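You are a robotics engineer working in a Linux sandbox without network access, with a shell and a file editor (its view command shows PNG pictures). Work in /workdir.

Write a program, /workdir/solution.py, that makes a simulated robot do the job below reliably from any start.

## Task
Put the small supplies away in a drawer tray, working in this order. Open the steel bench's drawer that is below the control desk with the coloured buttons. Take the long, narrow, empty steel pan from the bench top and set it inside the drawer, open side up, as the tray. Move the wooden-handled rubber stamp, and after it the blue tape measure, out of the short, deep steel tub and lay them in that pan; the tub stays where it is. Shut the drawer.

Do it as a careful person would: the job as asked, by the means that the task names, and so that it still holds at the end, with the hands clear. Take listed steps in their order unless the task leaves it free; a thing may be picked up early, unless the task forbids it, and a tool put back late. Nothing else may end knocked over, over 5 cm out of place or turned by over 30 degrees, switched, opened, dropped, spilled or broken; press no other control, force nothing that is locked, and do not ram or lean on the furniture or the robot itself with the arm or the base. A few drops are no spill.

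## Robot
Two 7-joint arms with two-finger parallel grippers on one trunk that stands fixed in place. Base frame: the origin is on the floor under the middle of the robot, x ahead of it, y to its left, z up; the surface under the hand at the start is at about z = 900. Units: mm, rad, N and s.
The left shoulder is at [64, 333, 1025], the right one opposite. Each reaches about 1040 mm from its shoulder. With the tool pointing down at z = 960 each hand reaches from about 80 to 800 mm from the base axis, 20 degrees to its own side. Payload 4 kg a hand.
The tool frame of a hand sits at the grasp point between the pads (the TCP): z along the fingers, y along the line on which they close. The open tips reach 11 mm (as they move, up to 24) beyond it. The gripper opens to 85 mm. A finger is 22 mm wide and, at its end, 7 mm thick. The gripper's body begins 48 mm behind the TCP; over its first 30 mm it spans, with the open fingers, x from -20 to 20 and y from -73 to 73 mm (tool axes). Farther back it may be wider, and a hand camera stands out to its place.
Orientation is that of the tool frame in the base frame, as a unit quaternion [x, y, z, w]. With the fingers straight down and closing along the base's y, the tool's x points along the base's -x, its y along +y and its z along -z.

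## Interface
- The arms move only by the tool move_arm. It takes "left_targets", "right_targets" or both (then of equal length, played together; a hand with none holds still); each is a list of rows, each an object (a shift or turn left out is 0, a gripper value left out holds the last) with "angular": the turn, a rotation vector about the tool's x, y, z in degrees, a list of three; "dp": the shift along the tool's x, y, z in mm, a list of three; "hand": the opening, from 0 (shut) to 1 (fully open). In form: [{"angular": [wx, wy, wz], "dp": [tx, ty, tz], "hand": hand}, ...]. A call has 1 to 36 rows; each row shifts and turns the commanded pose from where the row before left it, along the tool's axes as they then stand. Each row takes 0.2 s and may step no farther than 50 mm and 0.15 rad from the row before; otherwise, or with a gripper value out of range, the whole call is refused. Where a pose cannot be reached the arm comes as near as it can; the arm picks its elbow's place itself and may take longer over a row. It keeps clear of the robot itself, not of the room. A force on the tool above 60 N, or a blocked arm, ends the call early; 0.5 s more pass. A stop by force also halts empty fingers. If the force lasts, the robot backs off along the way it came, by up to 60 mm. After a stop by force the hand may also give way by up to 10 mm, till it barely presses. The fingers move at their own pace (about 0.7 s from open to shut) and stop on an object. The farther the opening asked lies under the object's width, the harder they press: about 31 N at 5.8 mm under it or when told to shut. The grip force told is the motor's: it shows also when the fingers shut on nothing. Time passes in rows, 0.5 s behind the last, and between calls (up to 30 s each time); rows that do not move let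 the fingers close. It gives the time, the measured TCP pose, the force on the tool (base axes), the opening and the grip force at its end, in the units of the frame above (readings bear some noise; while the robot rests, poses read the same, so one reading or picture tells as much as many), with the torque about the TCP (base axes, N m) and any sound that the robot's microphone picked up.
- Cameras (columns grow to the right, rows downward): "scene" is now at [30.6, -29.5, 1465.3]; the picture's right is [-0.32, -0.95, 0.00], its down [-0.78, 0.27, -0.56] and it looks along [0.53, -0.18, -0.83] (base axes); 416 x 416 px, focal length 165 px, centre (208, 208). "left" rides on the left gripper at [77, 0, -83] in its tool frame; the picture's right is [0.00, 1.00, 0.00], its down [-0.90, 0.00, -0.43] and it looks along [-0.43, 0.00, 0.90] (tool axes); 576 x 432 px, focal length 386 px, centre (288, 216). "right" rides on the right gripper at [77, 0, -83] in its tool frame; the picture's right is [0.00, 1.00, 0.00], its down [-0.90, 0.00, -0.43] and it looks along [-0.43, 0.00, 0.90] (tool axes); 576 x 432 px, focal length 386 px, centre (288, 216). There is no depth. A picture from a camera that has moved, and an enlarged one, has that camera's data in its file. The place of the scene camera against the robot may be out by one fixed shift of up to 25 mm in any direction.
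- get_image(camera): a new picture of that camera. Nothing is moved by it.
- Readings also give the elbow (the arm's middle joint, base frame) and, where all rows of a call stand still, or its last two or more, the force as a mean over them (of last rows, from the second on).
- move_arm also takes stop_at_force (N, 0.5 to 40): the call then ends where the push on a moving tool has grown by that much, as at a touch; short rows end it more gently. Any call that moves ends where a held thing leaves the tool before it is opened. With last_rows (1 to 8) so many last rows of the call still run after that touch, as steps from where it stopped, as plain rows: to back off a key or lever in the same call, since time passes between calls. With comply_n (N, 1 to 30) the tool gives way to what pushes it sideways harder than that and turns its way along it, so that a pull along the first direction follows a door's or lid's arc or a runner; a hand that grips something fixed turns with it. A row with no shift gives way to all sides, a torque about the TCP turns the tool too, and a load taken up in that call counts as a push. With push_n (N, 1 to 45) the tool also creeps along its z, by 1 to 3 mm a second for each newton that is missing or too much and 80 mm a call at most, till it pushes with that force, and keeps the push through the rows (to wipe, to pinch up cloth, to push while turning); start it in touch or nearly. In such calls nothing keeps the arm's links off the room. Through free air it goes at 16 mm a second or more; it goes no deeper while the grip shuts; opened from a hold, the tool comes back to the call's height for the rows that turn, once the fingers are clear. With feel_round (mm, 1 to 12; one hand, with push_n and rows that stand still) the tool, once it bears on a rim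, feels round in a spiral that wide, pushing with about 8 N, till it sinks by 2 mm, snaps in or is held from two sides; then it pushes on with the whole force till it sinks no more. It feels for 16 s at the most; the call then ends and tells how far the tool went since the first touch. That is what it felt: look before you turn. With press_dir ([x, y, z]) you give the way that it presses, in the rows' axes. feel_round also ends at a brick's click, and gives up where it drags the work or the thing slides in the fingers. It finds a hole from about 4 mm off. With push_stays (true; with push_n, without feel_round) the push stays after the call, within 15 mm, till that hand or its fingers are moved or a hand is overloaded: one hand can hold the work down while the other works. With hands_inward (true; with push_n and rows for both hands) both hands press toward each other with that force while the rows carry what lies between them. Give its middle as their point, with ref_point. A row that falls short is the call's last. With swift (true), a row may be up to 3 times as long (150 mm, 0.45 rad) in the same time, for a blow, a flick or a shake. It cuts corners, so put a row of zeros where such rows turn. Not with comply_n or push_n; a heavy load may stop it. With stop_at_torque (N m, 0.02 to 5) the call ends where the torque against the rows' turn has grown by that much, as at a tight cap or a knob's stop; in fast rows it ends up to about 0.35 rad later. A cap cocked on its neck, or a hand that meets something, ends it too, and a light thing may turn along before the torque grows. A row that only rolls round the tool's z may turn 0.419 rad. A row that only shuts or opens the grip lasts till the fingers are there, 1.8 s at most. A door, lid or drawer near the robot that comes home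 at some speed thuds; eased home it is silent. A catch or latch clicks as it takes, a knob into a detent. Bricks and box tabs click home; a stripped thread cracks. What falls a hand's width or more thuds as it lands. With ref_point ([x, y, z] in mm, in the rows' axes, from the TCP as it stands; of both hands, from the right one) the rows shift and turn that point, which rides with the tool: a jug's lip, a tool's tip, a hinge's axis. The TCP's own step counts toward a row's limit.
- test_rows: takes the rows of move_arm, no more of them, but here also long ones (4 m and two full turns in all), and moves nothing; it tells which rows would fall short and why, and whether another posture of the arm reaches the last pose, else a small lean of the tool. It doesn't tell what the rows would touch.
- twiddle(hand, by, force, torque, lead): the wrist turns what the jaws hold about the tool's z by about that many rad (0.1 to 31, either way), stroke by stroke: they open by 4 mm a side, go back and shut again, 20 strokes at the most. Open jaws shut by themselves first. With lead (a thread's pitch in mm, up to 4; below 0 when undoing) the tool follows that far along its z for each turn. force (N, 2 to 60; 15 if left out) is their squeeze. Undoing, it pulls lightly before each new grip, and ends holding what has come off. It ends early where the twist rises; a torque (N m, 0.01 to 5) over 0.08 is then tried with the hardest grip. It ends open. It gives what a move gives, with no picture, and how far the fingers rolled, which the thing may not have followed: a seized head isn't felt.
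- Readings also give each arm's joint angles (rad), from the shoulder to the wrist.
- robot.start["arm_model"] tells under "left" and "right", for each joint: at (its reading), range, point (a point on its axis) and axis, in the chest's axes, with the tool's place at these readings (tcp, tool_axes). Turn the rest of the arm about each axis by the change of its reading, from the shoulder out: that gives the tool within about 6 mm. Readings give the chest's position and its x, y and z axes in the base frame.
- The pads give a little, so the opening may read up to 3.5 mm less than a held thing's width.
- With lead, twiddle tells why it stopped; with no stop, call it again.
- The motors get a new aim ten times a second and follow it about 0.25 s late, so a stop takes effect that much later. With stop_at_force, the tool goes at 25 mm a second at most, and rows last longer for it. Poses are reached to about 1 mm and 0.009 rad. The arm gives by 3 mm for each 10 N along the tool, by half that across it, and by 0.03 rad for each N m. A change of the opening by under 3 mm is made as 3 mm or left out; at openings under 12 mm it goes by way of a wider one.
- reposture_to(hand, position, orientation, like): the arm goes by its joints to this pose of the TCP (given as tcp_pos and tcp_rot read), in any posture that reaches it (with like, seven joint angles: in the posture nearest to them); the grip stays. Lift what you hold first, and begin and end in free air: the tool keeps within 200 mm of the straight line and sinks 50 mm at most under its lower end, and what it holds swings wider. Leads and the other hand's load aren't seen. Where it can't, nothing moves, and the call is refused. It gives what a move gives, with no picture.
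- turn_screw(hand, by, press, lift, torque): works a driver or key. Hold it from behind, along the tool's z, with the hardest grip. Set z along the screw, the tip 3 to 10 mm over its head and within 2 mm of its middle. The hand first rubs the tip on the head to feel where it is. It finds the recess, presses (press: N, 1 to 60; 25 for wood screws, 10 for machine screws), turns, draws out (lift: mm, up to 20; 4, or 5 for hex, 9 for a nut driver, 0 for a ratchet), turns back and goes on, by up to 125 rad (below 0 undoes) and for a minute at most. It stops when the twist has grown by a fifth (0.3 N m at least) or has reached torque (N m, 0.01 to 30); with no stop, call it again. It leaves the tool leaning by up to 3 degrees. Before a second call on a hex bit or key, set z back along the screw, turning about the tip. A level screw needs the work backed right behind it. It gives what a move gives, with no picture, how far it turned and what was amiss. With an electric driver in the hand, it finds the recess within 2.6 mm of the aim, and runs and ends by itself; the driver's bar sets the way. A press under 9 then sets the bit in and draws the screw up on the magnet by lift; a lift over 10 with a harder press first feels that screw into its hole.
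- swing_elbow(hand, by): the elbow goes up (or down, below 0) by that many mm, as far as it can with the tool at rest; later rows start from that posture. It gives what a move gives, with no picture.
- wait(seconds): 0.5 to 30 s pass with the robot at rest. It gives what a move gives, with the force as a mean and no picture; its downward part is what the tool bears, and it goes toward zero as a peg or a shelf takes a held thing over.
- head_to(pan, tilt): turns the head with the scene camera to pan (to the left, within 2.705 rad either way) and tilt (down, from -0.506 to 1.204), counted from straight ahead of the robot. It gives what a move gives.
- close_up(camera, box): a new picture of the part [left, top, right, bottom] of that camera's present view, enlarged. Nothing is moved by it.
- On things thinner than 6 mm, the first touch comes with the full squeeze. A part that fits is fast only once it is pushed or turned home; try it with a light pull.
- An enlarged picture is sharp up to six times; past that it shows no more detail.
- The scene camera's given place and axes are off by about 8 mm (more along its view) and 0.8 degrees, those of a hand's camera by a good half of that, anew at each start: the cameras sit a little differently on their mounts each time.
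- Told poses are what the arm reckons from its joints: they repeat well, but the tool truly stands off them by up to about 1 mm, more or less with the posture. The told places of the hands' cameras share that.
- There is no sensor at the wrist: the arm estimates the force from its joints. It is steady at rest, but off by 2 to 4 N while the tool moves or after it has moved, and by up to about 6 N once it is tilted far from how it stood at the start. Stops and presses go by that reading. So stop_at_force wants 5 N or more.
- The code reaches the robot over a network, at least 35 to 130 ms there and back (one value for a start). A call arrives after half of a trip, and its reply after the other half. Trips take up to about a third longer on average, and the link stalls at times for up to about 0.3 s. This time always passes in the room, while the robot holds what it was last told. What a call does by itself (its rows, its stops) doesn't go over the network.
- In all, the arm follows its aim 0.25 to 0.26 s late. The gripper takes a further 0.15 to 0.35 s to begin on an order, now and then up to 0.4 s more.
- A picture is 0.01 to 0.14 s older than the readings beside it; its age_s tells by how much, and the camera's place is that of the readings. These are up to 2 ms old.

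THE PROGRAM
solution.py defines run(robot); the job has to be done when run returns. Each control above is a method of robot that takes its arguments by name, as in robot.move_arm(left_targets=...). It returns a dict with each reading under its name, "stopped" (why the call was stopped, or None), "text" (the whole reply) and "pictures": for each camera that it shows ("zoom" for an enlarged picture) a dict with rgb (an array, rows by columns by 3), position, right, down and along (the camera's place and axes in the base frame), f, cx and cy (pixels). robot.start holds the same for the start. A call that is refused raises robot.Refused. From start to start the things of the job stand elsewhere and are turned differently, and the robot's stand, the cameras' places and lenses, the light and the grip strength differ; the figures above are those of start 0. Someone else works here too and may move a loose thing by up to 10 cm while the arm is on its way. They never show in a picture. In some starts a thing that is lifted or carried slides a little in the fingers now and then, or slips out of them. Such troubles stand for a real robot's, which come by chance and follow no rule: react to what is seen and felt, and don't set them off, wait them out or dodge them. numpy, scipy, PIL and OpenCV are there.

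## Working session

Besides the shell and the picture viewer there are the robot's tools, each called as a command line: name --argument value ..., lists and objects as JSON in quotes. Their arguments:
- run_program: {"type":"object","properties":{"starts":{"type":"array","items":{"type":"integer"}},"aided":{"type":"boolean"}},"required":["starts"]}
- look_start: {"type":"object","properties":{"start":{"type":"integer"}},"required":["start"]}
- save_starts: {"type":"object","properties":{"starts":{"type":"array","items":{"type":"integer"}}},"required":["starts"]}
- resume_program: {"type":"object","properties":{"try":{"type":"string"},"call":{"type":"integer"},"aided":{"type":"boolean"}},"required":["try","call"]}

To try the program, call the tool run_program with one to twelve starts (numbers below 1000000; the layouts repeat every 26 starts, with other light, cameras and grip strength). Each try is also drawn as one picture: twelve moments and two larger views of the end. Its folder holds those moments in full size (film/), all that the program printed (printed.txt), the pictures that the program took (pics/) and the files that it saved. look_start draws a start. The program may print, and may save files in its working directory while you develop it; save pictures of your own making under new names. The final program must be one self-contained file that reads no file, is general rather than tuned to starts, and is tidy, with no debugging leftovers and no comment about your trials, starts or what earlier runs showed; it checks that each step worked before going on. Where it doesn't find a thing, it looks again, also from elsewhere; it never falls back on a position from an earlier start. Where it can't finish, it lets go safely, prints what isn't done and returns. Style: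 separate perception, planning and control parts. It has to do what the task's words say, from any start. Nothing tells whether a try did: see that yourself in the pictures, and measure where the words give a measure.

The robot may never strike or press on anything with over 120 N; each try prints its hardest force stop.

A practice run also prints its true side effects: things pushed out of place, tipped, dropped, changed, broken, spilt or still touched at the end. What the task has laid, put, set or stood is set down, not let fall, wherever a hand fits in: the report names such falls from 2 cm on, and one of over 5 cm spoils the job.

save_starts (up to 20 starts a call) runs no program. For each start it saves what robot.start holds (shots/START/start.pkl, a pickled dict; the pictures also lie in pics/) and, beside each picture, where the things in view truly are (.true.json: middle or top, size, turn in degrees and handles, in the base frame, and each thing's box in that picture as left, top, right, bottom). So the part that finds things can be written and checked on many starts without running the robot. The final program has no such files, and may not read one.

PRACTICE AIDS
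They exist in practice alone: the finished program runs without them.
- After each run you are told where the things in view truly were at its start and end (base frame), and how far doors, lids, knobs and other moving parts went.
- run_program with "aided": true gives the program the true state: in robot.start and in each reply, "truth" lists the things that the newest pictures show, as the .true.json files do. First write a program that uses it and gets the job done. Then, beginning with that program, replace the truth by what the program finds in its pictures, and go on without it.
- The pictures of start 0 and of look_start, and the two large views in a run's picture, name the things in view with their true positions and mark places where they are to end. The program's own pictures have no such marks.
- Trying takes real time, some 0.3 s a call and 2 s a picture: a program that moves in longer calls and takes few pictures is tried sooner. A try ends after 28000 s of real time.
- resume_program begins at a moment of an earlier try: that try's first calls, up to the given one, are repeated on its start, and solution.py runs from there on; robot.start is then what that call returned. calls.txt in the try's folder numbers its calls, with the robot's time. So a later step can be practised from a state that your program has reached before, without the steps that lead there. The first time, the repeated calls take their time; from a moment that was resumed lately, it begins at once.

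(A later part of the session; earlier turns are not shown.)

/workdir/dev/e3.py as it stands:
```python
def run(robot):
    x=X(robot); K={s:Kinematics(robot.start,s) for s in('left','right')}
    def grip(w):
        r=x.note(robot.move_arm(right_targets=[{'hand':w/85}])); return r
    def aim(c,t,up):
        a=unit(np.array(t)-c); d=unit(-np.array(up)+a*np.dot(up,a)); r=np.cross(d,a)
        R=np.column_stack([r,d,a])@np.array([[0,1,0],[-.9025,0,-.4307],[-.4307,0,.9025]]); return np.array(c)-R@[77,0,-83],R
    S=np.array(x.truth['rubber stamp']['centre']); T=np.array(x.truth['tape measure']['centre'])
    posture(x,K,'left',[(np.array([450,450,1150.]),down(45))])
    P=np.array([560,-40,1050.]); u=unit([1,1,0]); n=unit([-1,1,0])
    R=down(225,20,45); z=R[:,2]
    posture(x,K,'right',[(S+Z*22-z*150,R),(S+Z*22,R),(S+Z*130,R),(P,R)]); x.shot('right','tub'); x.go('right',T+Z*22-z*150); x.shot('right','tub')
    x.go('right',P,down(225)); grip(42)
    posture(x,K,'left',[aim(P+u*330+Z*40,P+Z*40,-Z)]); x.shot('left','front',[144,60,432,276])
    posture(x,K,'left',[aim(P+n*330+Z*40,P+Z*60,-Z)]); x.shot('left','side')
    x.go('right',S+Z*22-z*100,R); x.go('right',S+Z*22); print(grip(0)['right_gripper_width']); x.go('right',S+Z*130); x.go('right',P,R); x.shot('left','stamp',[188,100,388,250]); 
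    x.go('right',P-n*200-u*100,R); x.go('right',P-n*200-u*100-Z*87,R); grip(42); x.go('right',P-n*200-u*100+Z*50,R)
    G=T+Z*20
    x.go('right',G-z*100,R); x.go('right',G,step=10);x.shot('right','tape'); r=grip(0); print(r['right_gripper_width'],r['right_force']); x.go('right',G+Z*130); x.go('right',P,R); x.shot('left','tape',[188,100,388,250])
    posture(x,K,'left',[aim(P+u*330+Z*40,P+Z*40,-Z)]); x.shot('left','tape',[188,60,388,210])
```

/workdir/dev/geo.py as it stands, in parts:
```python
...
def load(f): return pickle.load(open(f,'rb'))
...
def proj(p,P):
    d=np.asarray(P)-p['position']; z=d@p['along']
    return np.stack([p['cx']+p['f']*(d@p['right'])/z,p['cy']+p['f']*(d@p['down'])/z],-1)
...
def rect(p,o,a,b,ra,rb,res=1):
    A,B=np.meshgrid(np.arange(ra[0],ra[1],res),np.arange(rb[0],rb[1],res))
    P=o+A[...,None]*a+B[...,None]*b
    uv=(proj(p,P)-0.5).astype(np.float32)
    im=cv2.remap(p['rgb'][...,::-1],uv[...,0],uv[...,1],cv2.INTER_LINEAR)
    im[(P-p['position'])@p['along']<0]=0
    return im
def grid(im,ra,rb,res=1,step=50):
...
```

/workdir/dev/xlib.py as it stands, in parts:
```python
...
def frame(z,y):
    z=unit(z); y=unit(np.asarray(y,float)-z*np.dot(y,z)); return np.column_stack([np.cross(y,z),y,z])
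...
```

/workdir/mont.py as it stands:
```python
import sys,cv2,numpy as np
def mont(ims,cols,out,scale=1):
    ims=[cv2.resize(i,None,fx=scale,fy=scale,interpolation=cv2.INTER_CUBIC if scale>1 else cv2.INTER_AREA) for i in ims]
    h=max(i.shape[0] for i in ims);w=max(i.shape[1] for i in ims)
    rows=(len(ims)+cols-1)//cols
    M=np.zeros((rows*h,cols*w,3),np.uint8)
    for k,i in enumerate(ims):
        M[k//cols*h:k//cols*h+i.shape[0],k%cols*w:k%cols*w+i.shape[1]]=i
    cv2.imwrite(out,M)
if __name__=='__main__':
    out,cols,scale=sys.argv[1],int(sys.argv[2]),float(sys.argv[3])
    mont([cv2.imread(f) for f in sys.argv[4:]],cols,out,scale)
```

```bash
cd /workdir; cat > t.py <<'E'
import sys; sys.path.insert(0,'dev')
from geo import *
from mont import mont
from scipy.spatial.transform import Rotation as Rot
import glob
P=[load(f) for f in sorted(glob.glob('runs/010_start2/x*.pkl'))]
def tool(p): s=p['state']; return np.array(s['right_tcp_pos']),Rot.from_quat(s['right_tcp_rot']).as_matrix()
def g(p,o,a,b,ra,rb,res,step): return grid(rect(p,o,a,b,ra,rb,res),ra,rb,res,step)
n=np.array([-1,1,0])/2**.5; u=np.array([1,1,0])/2**.5; Z=np.array([0,0,1.])
ims=[]
t,R=tool(P[2]); ims.append(g(P[2],t,R[:,0],R[:,2],(-130,130),(-220,40),0.55,20))
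t,R=tool(P[3]); ims.append(g(P[3],t,R[:,1],R[:,2],(-80,80),(-120,40),0.34,10))
t,R=tool(P[4]); ims.append(g(P[4],t,u,-Z,(-60,60),(-30,90),0.255,10))
t,R=tool(P[6]); ims.append(g(P[6],t+n*14,u,-Z,(-60,60),(-30,90),0.255,10))
t,R=tool(P[7]); ims.append(g(P[7],t,u,-Z,(-60,60),(-30,90),0.255,10))
ims.append(g(P[0],np.array([778,-42,980.]),u,n,(-120,120),(-120,120),0.51,20))
ims.append(g(P[1],np.array([778,-42,904.]),u,n,(-120,120),(-120,120),0.51,20))
ims.append(cv2.resize(P[1]['rgb'][...,::-1],(470,352)))
mont(ims,4,'v/a.png')
E
python3 t.py
```

```text
(no output)
```

View /workdir/v/a.png

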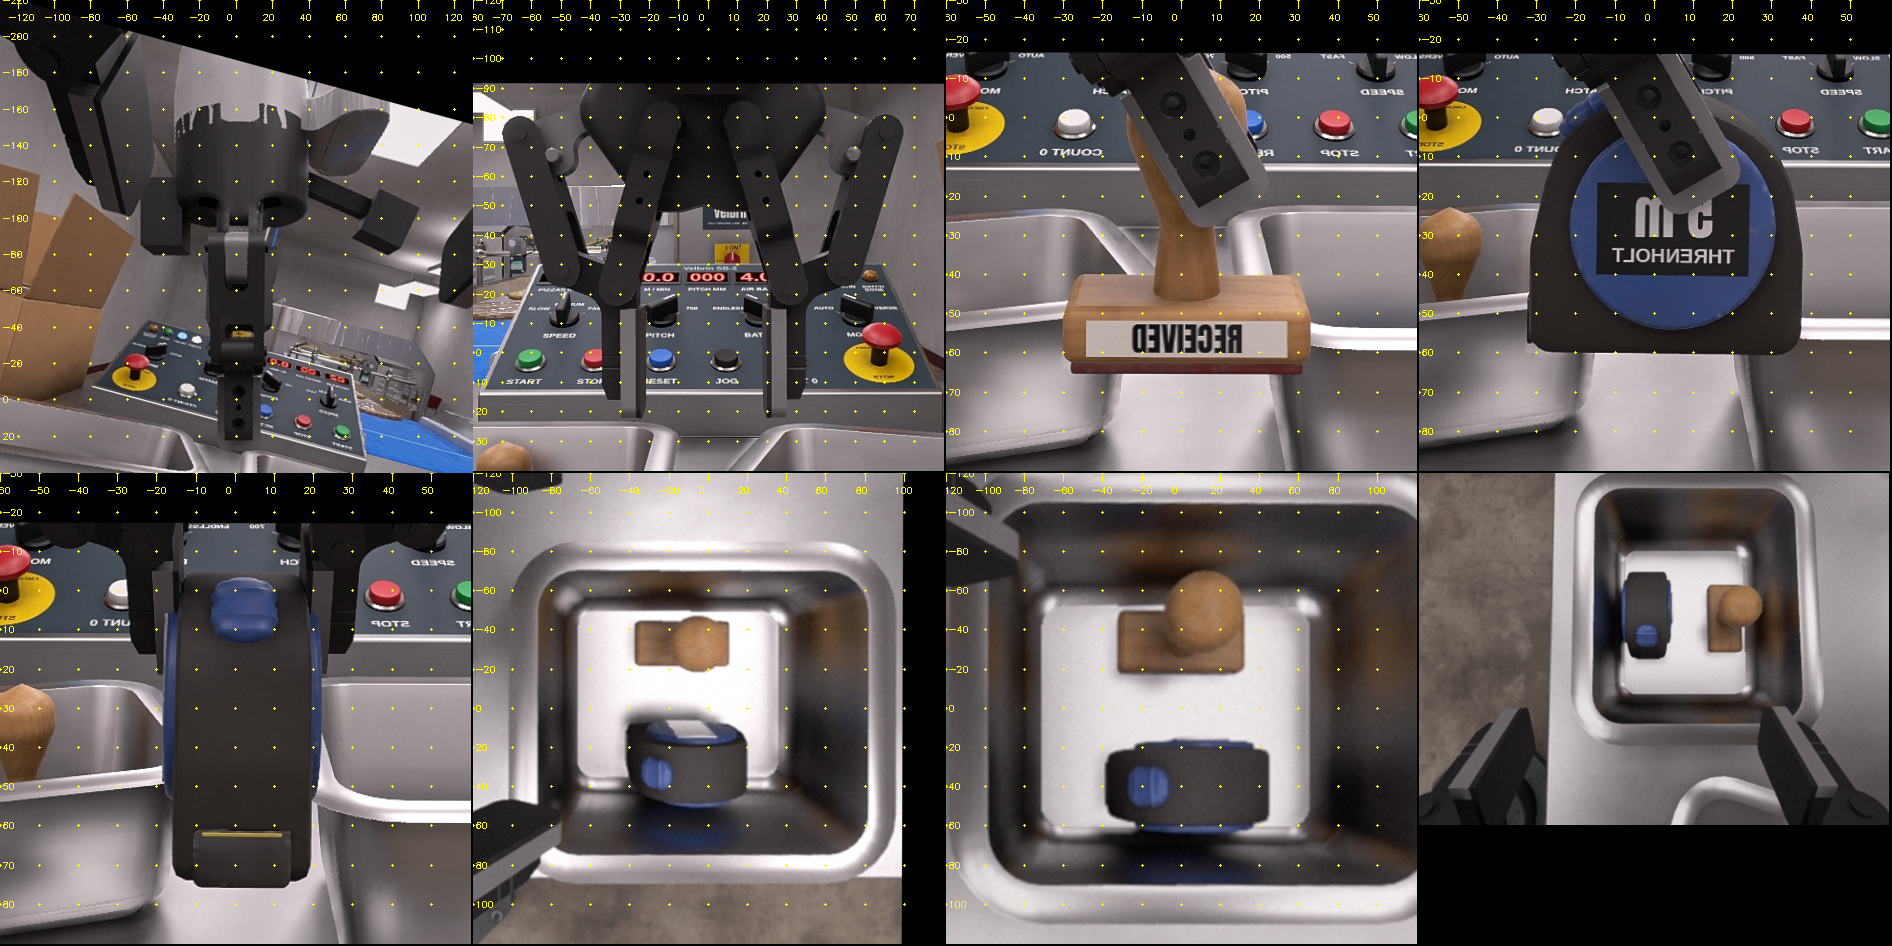

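```bash
cd /workdir
cat > t.py <<'E'
import sys; sys.path.insert(0,'dev')
from geo import *
from mont import mont
A=[load(f'shots/{s}/start.pkl')['pictures'][c]['rgb'][...,::-1] for s in range(32) for c in('left','right')]
ims=[]
Rc=np.array([[0,1,0],[-.9025,0,-.4307],[-.4307,0,.9025]]); cam={'position':np.array([77,0,-83.]),'right':Rc[0],'down':Rc[1],'along':Rc[2],'f':386.1,'cx':288,'cy':216}
for im in [np.median(A,0).astype(np.uint8),A[0],A[3],A[8],A[13],A[20]]:
    im=(255*(im/255.)**0.6).astype(np.uint8)
    im=cv2.resize(im[250:],None,fx=1.6,fy=1.6,interpolation=cv2.INTER_CUBIC)
    for s in(-1,1):
        for x in(-11,11):
            for y in(42.5,49.5):
                for z in(11,-26):
                    p=(proj(cam,np.array([x,s*y,z]))-[0,250])*1.6; cv2.circle(im,tuple(int(v) for v in p),1,(0,255,255),-1)
    ims.append(im)
mont(ims,2,'v/a.png')
E
python3 t.py
```

```text
(no output)
```

View /workdir/v/a.png

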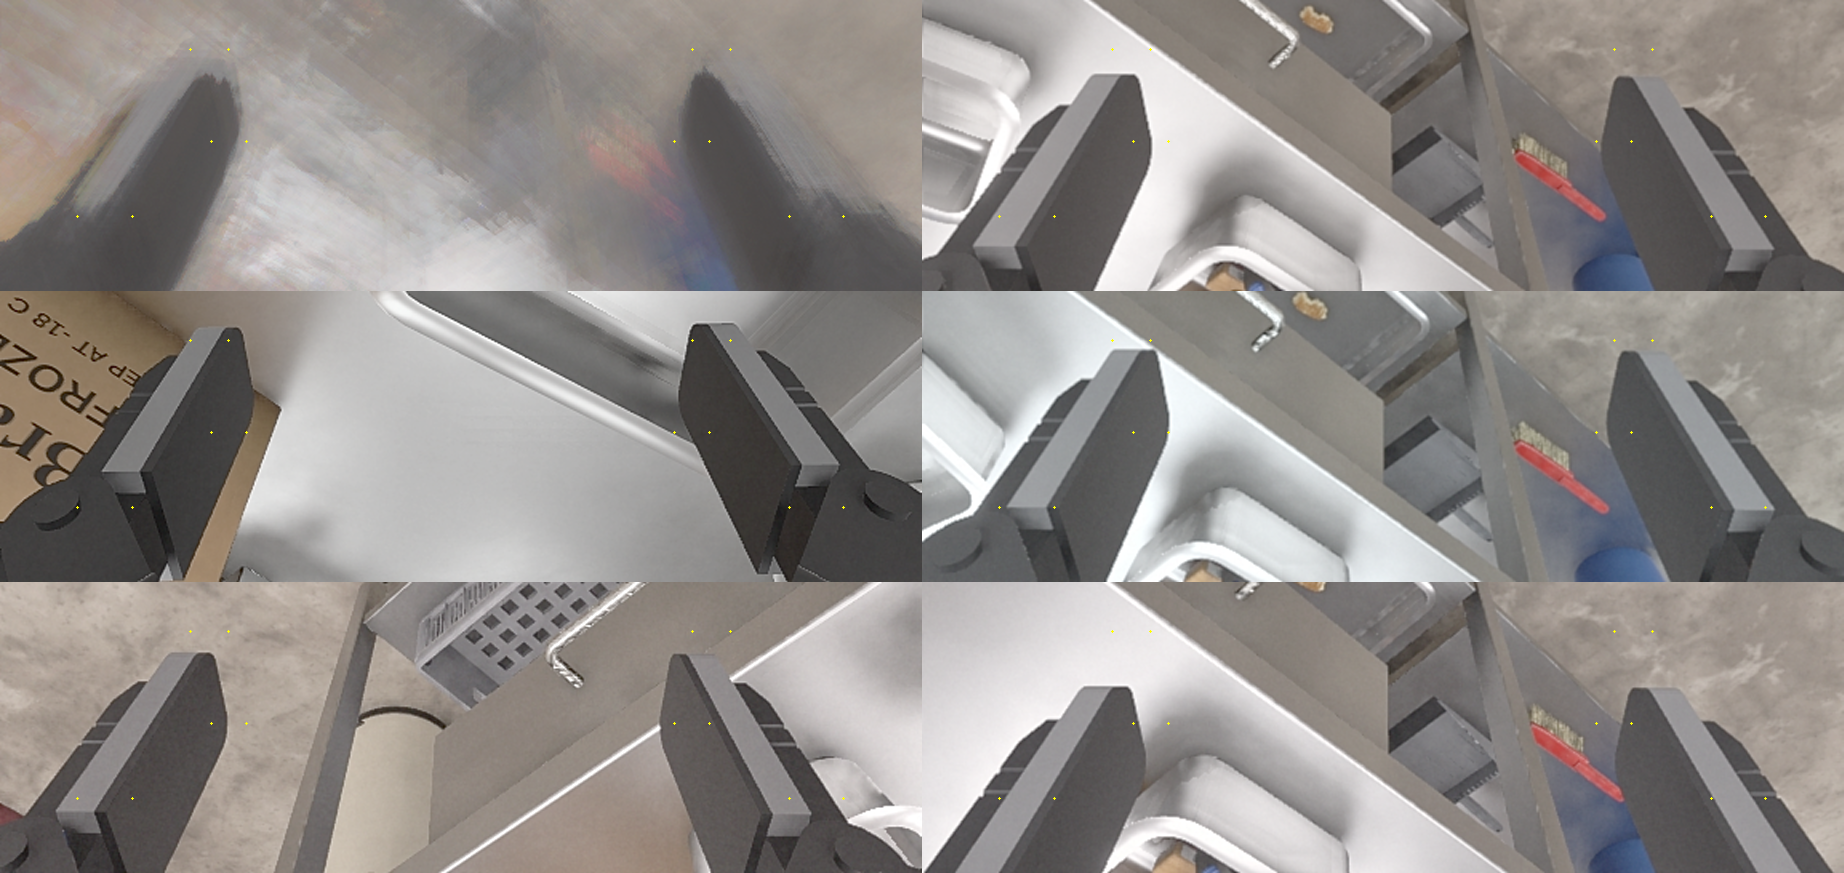

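```bash
cd /workdir; cat > t.py <<'E'
import sys; sys.path.insert(0,'dev')
from geo import *
from scipy.spatial.transform import Rotation as Rot
from scipy.optimize import minimize
from scipy.ndimage import map_coordinates
D=[]
for s in range(32):
    st=load(f'shots/{s}/start.pkl')
    for c in('left','right'):
        p=st['pictures'][c]; R=Rot.from_quat(st[c+'_tcp_rot']).as_matrix(); t=np.array(st[c+'_tcp_pos'])
        D.append(dict(p,position=R.T@(p['position']-t),right=R.T@p['right'],down=R.T@p['down'],along=R.T@p['along'],w=st[c+'_gripper_width']))
print(np.mean([d['position'] for d in D],0),np.std([d['position'] for d in D],0),np.mean([d['along'] for d in D],0),np.std([d['along'] for d in D],0),np.std([d['right'] for d in D],0))
from mont import mont
def edges(prm):
    yi,yo,tip,base,hx=prm
    E=[]
    for s in(-1,1):
        for a,b in (((-hx,yi,tip-5),(-hx,yi,-14)),((hx-4,yi,tip),(-hx+4,yi,tip)),((hx,yi+1,tip-3),(hx,yi+1,base)),((hx,yo,tip-3),(hx,yo,base)),((hx,yi+1,base),(hx,yo,base)),((hx-1,yi+1,tip-1),(hx-1,yo-1,tip-1))):
            a=np.array(a)*[1,s,1.];b=np.array(b)*[1,s,1.]
            for t in np.linspace(0.05,0.95,max(6,int(np.linalg.norm(b-a)/2))): E.append((a+t*(b-a),(b-a)/np.linalg.norm(b-a)))
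    return np.array(E)
def grads(d,sg):
    g=cv2.GaussianBlur(np.log(d['rgb'].astype(np.float32).mean(2)+20),(0,0),sg)
    return cv2.Sobel(g,-1,1,0)/8*sg,cv2.Sobel(g,-1,0,1)/8*sg
def score(d,G,E,sh):
    uv=proj(d,E[None,:,0]-sh[:,None])-0.5; t=proj(d,E[:,0]+E[:,1])-proj(d,E[:,0]); t/=np.linalg.norm(t,axis=1,keepdims=True)
    gx,gy=(map_coordinates(g,[uv[...,1],uv[...,0]],order=1) for g in G)
    return np.sqrt(np.abs(gx*t[:,1]-gy*t[:,0])).mean(1)
prm=np.array([42.5,49.5,11,-26,11.]); E=edges(prm)
g=np.stack(np.meshgrid(*[np.arange(-12,12.1,1)]*3),-1).reshape(-1,3)
S=[];Gs=[]
for d in D:
    G=grads(d,2.0); sh=g[score(d,G,E,g).argmax()]; G=grads(d,1.2); Gs.append(G)
    S.append(minimize(lambda x:-score(d,G,E,x[None])[0],sh,method='Nelder-Mead',options={'initial_simplex':sh+np.vstack([np.zeros(3),np.eye(3)*0.5])}).x)
S=np.array(S); print(S.mean(0),S.std(0),np.abs(S).max(0),np.linalg.norm(S,axis=1).round(1))
ims=[]
for k in(0,3,8,13,20,33,41,50):
    d=D[k]; im=(255*(d['rgb'][...,::-1]/255.)**0.6).astype(np.uint8); im=cv2.resize(im[250:],None,fx=1.5,fy=1.5,interpolation=cv2.INTER_CUBIC)
    for p in (proj(d,E[:,0]-S[k])-[0,250])*1.5: cv2.circle(im,tuple(int(v) for v in p),1,(0,255,255),-1)
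    ims.append(im)
mont(ims[:6],2,'v/a.png')
pickle.dump((D,S),open('v/fing.pkl','wb'))
E
python3 t.py
```

```text
[ 76.38178629   0.87497609 -83.99780497] [0.97603291 0.60176985 0.69599802] [-4.30038237e-01  9.22632463e-05  9.02810720e-01] [0.00092849 0.00102466 0.0004338 ] [1.14194493e-03 2.16837893e-06 9.83797740e-04]
[-0.43740427 -0.51080308  2.52635722] [3.16388524 2.44183135 4.70409173] [ 8.00782995  6.38179102 13.8870524 ] [ 6.4  2.9  6.5  4.8  6.5  2.5  1.7  8.2  3.3  5.4  5.3  6.5  6.2  4.3
 11.6  4.3  2.8  9.2  3.1  7.  12.7  5.8  5.7  2.1  2.5  2.6  5.1  6.5
 14.7  4.9  6.1  6.7  4.6  2.6 11.5  6.3  2.2  0.4  8.8  5.3 10.5  6.8
  6.8  4.4 12.2  5.5 10.6  3.6  6.1  6.4  2.9  3.8  5.   7.6 12.7  3.
  3.2  3.8  2.4  8.4  9.4  6.   7.9  7.4]
```

View /workdir/v/a.png

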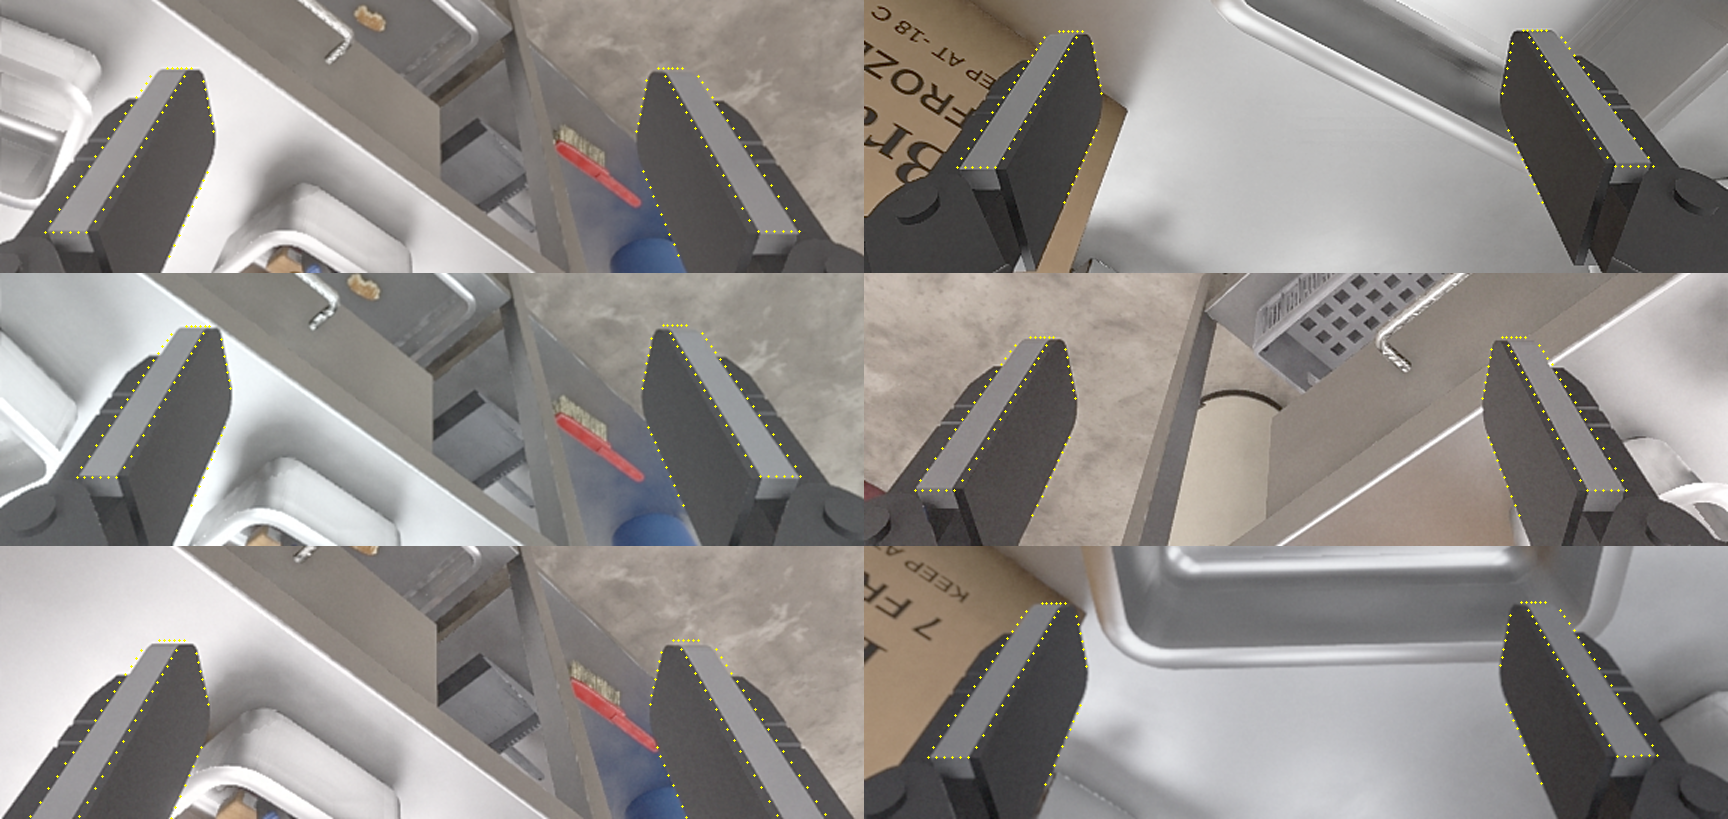

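```bash
cd /workdir; cat > dev/p0_common.py <<'E'
"""Stow the stamp and the tape measure in a steel pan inside the bench's drawer.

Parts: shapes and frames, perception (pictures to poses), planning (poses to arm paths),
control (paths to robot calls) and the job, which strings them together and checks each step.
Lengths are in mm, angles in rad, and a pose is a 4 x 4 matrix in the base frame.
"""
from dataclasses import dataclass, field
from itertools import product

import cv2
import numpy as np
from scipy.ndimage import map_coordinates, maximum_filter, uniform_filter
from scipy.optimize import least_squares
from scipy.spatial.transform import Rotation

# ======================================================================================
# Shapes and frames
# ======================================================================================

SIDES = ('left', 'right')
X, Y, UP = np.eye(3)

# The bench's frame lies on the floor under the middle of the shut drawer's handle:
# x runs along the bench to the left, y out of it (the way the drawer opens), z up.
BENCH_Z, BENCH_UNDERSIDE, BENCH_EDGE = 900.0, 860.0, -25.0
BENCH_RIGHT_END = -555.0
BAR_Z, BAR_THICKNESS = 790.0, 12.0
FRONT_OUTSIDE, FRONT_INSIDE, FRONT_HALF_WIDTH, FRONT_TOP = -43.0, -64.0, 273.0, 856.0
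DRAWER_FLOOR, DRAWER_HALF_WIDTH, DRAWER_TRAVEL = 735.0, 235.0, 380.0

# The robot's own body: the slab that carries the arms, and the hand camera on its tool.
SLAB = (-90.0, 160.0, -475.0, 475.0, 670.0, 745.0)
CAMERA_PLACE = np.array([77.0, 0.0, -83.0])
CAMERA_AXES = np.array([[0.0, 1.0, 0.0], [-0.9028, 0.0, -0.43], [-0.43, 0.0, 0.9028]])
WIDEST = 85.0


class Trouble(Exception):
    """A step did not work out."""


@dataclass(frozen=True)
class Vessel:
    """A flanged steel pan; its frame lies under the middle of its floor, x along its length."""
    name: str
    length: float
    width: float
    height: float
    corner: float = 30.0
    flange: float = 14.0
    floor_inset: float = 26.0
    floor_thickness: float = 4.0

    def inset(self, points):
        """How far these points of its frame lie inside the rim's outer edge, seen from above."""
        over = np.abs(points[..., :2]) - [self.length / 2 - self.corner, self.width / 2 - self.corner]
        return self.corner - np.linalg.norm(np.maximum(over, 0), axis=-1) - np.minimum(over.max(axis=-1), 0)

    def ring(self, inset, z):
        """A closed line round the vessel, that far inside the rim's outer edge."""
        angles = np.radians(np.arange(4)[:, None] * 90 + np.linspace(0, 90, 7))
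        hubs = np.array([[1, 1], [-1, 1], [-1, -1], [1, -1]]) * [self.length / 2 - self.corner,
                                                                 self.width / 2 - self.corner]
        line = hubs[:, None] + (self.corner - inset) * np.stack([np.cos(angles), np.sin(angles)], -1)
        line = line.reshape(-1, 2)
        return np.column_stack([np.vstack([line, line[:1]]), np.full(len(line) + 1, z)])


PAN = Vessel('pan', 265.0, 162.0, 65.0)
TUB = Vessel('tub', 200.0, 176.0, 80.0)


def unit(vector):
    vector = np.asarray(vector, float)
    return vector / np.linalg.norm(vector)


def pose(rot=np.eye(3), place=(0, 0, 0)):
    result = np.eye(4)
    result[:3, :3], result[:3, 3] = rot, place
    return result


def turn(axis, angle):
    return Rotation.from_rotvec(np.asarray(axis, float) * angle).as_matrix()


def upright(x, y, z, yaw=0.0):
    return pose(turn(UP, yaw), (x, y, z))


def yaw_of(frame):
    return np.arctan2(frame[1, 0], frame[0, 0])


def tool_axes(pointing, closing):
    """Axes of a tool whose fingers point and close along these directions."""
    pointing = unit(pointing)
    closing = unit(closing - pointing * np.dot(closing, pointing))
    return np.column_stack([np.cross(closing, pointing), closing, pointing])


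def shifted(frame, vector):
    return pose(frame[:3, :3], frame[:3, 3] + vector)


def backed(frame, distance):
    return shifted(frame, -distance * frame[:3, 2])


def to_base(frame, points):
    return np.asarray(points) @ frame[:3, :3].T + frame[:3, 3]


def to_local(frame, points):
    return (np.asarray(points) - frame[:3, 3]) @ frame[:3, :3]


def gap(first, second):
    """Distance and angle between two poses."""
    angle = Rotation.from_matrix(first[:3, :3].T @ second[:3, :3]).magnitude()
    return np.linalg.norm(first[:3, 3] - second[:3, 3]), angle


def between(firsts, seconds, step, angle_step):
    """Poses along straight moves (steps x moves x 4 x 4), without their beginnings."""
    shift = seconds[:, :3, 3] - firsts[:, :3, 3]
    spin = Rotation.from_matrix(firsts[:, :3, :3].transpose(0, 2, 1) @ seconds[:, :3, :3]).as_rotvec()
    count = max(np.linalg.norm(shift, axis=1).max() / step, np.linalg.norm(spin, axis=1).max() / angle_step)
    shares = np.linspace(0, 1, int(count) + 2)[1:, None, None]
    result = np.tile(np.eye(4), (len(shares), len(firsts), 1, 1))
    turns = Rotation.from_rotvec((shares * spin).reshape(-1, 3)).as_matrix()
    result[..., :3, :3] = firsts[:, :3, :3] @ turns.reshape(len(shares), -1, 3, 3)
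    result[..., :3, 3] = firsts[:, :3, 3] + shares * shift
    return result


def resample(line, spacing):
    """Evenly spaced points on a polyline, and its direction at each."""
    line = np.asarray(line, float)
    run = np.concatenate([[0], np.cumsum(np.linalg.norm(np.diff(line, axis=0), axis=1))])
    marks = np.linspace(0, run[-1], max(int(round(run[-1] / spacing)), 1) + 1)
    points = np.column_stack([np.interp(marks, run, column) for column in line.T])
    steps = np.diff(points, axis=0)
    return (points[1:] + points[:-1]) / 2, steps / np.linalg.norm(steps, axis=1, keepdims=True)


def fingertip(opening):
    """How far the fingertips reach beyond the TCP at this opening."""
    return 24 - 13 * (opening / WIDEST) ** 2
E
cat > t.py <<'E'
exec(open('dev/p0_common.py').read())
import pickle
D,S=pickle.load(open('v/fing.pkl','rb'))
L=np.array([((-11,42.5,5),(-11,42.5,-14)),((7,42.5,11),(-6,42.5,11)),((11,43.5,6),(11,43.5,-24)),((11,49.5,5),(11,49.5,-24)),((11,44.5,-26),(11,48.5,-26)),((9.5,43.5,10.3),(9.5,48,10.3))],float)
N=[12,8,16,16,5,6]
def pts(L):
    P=[];T=[];I=[]
    for s in(-1,1):
        for k,(a,b) in enumerate(L*[1,s,1]):
            for t in np.linspace(0,1,N[k]): P.append(a+t*(b-a));T.append(unit(b-a));I.append((k,t,s))
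    return np.array(P),np.array(T),np.array(I)
def proj(d,P,x):
    A=np.array([d['right'],d['down'],d['along']]); q=(P-d['position']-x[:3])@A.T@Rotation.from_rotvec(x[3:]).as_matrix()
    return q[:,:2]/q[:,2:]*d['f']+[287.5,215.5]
def measure(d,P,T,x,r):
    uv=proj(d,P,x); t=proj(d,P+T,x)-uv; t/=np.linalg.norm(t,axis=1,keepdims=True); nn=t[:,::-1]*[1,-1]
    o=np.arange(-r,r+.01,0.25); q=uv[:,None]+o[:,None]*nn[:,None]
    g=np.abs(sum(map_coordinates(G,[q[...,1],q[...,0]],order=1)*nn[:,i,None] for i,G in enumerate(d['G'])))
    g=g-g.min(1,keepdims=True); w=(g/np.maximum(g.max(1,keepdims=True),1e-6))**6
    return uv+nn*((w*o).sum(1)/np.maximum(w.sum(1),1e-6))[:,None],nn,np.minimum(g.max(1)/2.5,1)
for d in D:
    g=cv2.GaussianBlur(d['rgb'].astype(np.float32).mean(2),(0,0),1.0); d['G']=(cv2.Sobel(g,-1,1,0)/8,cv2.Sobel(g,-1,0,1)/8)
Xs=np.hstack([S,np.zeros((64,3))]); sig=np.array([4,3,5,.008,.008,.008])
for it in range(7):
    P,T,I=pts(L); res=[];W=[];M=[]
    for k,d in enumerate(D):
        m,nn,w=measure(d,P,T,Xs[k],3.5 if it<3 else 2.5)
        Xs[k]=least_squares(lambda x:np.r_[w*((proj(d,P,x)-m)*nn).sum(1)/0.6,x/sig],Xs[k],loss='soft_l1',x_scale=sig).x
        M.append((m,nn,w)); res.append(w*((proj(d,P,Xs[k])-m)*nn).sum(1))
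    print(it,np.median(np.abs(res)).round(3),(Xs.mean(0)*[1,1,1,57,57,57]).round(2),(Xs.std(0)*[1,1,1,57,57,57]).round(2))
    Xs[:,3:]-=Xs[:,3:].mean(0); Xs[:,:3]-=Xs[:,:3].mean(0)*[1,0,1]
    def f(dl):
        P,_,_=pts(L+dl.reshape(L.shape)); return np.concatenate([w*((proj(d,P,x)-m)*nn).sum(1) for d,x,(m,nn,w) in zip(D,Xs,M)]+[dl*0.5])
    def g(v):
        dl=np.tile([0,0,v[0]],12)+np.tile([v[1],0,0],12); return dl+v[2:]
    v=least_squares(lambda v:np.r_[f(g(v))[:-36],v[2:]*2],np.zeros(38),loss='soft_l1',f_scale=0.5).x; L=L+g(v).reshape(L.shape)
print(L.round(2).tolist()); res=np.array(res); print([np.median(np.abs(res[:,I[:,0]==k])).round(2) for k in range(6)])
pickle.dump(Xs,open('v/xs.pkl','wb'))
E
time python3 t.py
```

```text
0 1.045 [-0.54 -0.5   2.39  0.09  0.01  0.02] [3.12 2.25 4.73 0.27 0.29 0.25]
1 0.102 [-0.03 -0.56 -0.02  0.02  0.03  0.01] [3.13 2.29 4.73 0.28 0.3  0.27]
2 0.099 [-0.01 -0.56 -0.    0.01  0.03  0.01] [3.13 2.3  4.73 0.28 0.3  0.27]
3 0.098 [ 0.   -0.57  0.   -0.    0.03  0.01] [3.11 2.29 4.73 0.28 0.29 0.27]
4 0.098 [-0.   -0.57 -0.    0.    0.03  0.01] [3.11 2.28 4.72 0.28 0.29 0.27]
5 0.099 [-0.   -0.58 -0.    0.    0.03  0.01] [3.1  2.28 4.72 0.29 0.29 0.27]
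6 0.1 [-0.   -0.58 -0.    0.    0.03  0.01] [3.1  2.27 4.72 0.29 0.29 0.27]
[[[-9.99, 42.32, 2.17], [-9.72, 42.18, -16.82]], [[7.88, 42.21, 8.11], [-5.07, 42.06, 7.84]], [[11.87, 43.7, 3.17], [12.08, 43.57, -26.65]], [[11.85, 48.79, 2.1], [11.98, 48.7, -26.86]], [[11.68, 44.53, -28.68], [11.5, 48.38, -28.56]], [[10.34, 43.58, 6.81], [9.93, 48.01, 7.6]]]
[np.float64(0.13), np.float64(0.09), np.float64(0.08), np.float64(0.09), np.float64(0.08), np.float64(0.24)]
real	0m6.614s
user	0m10.434s
sys	0m0.258s
```

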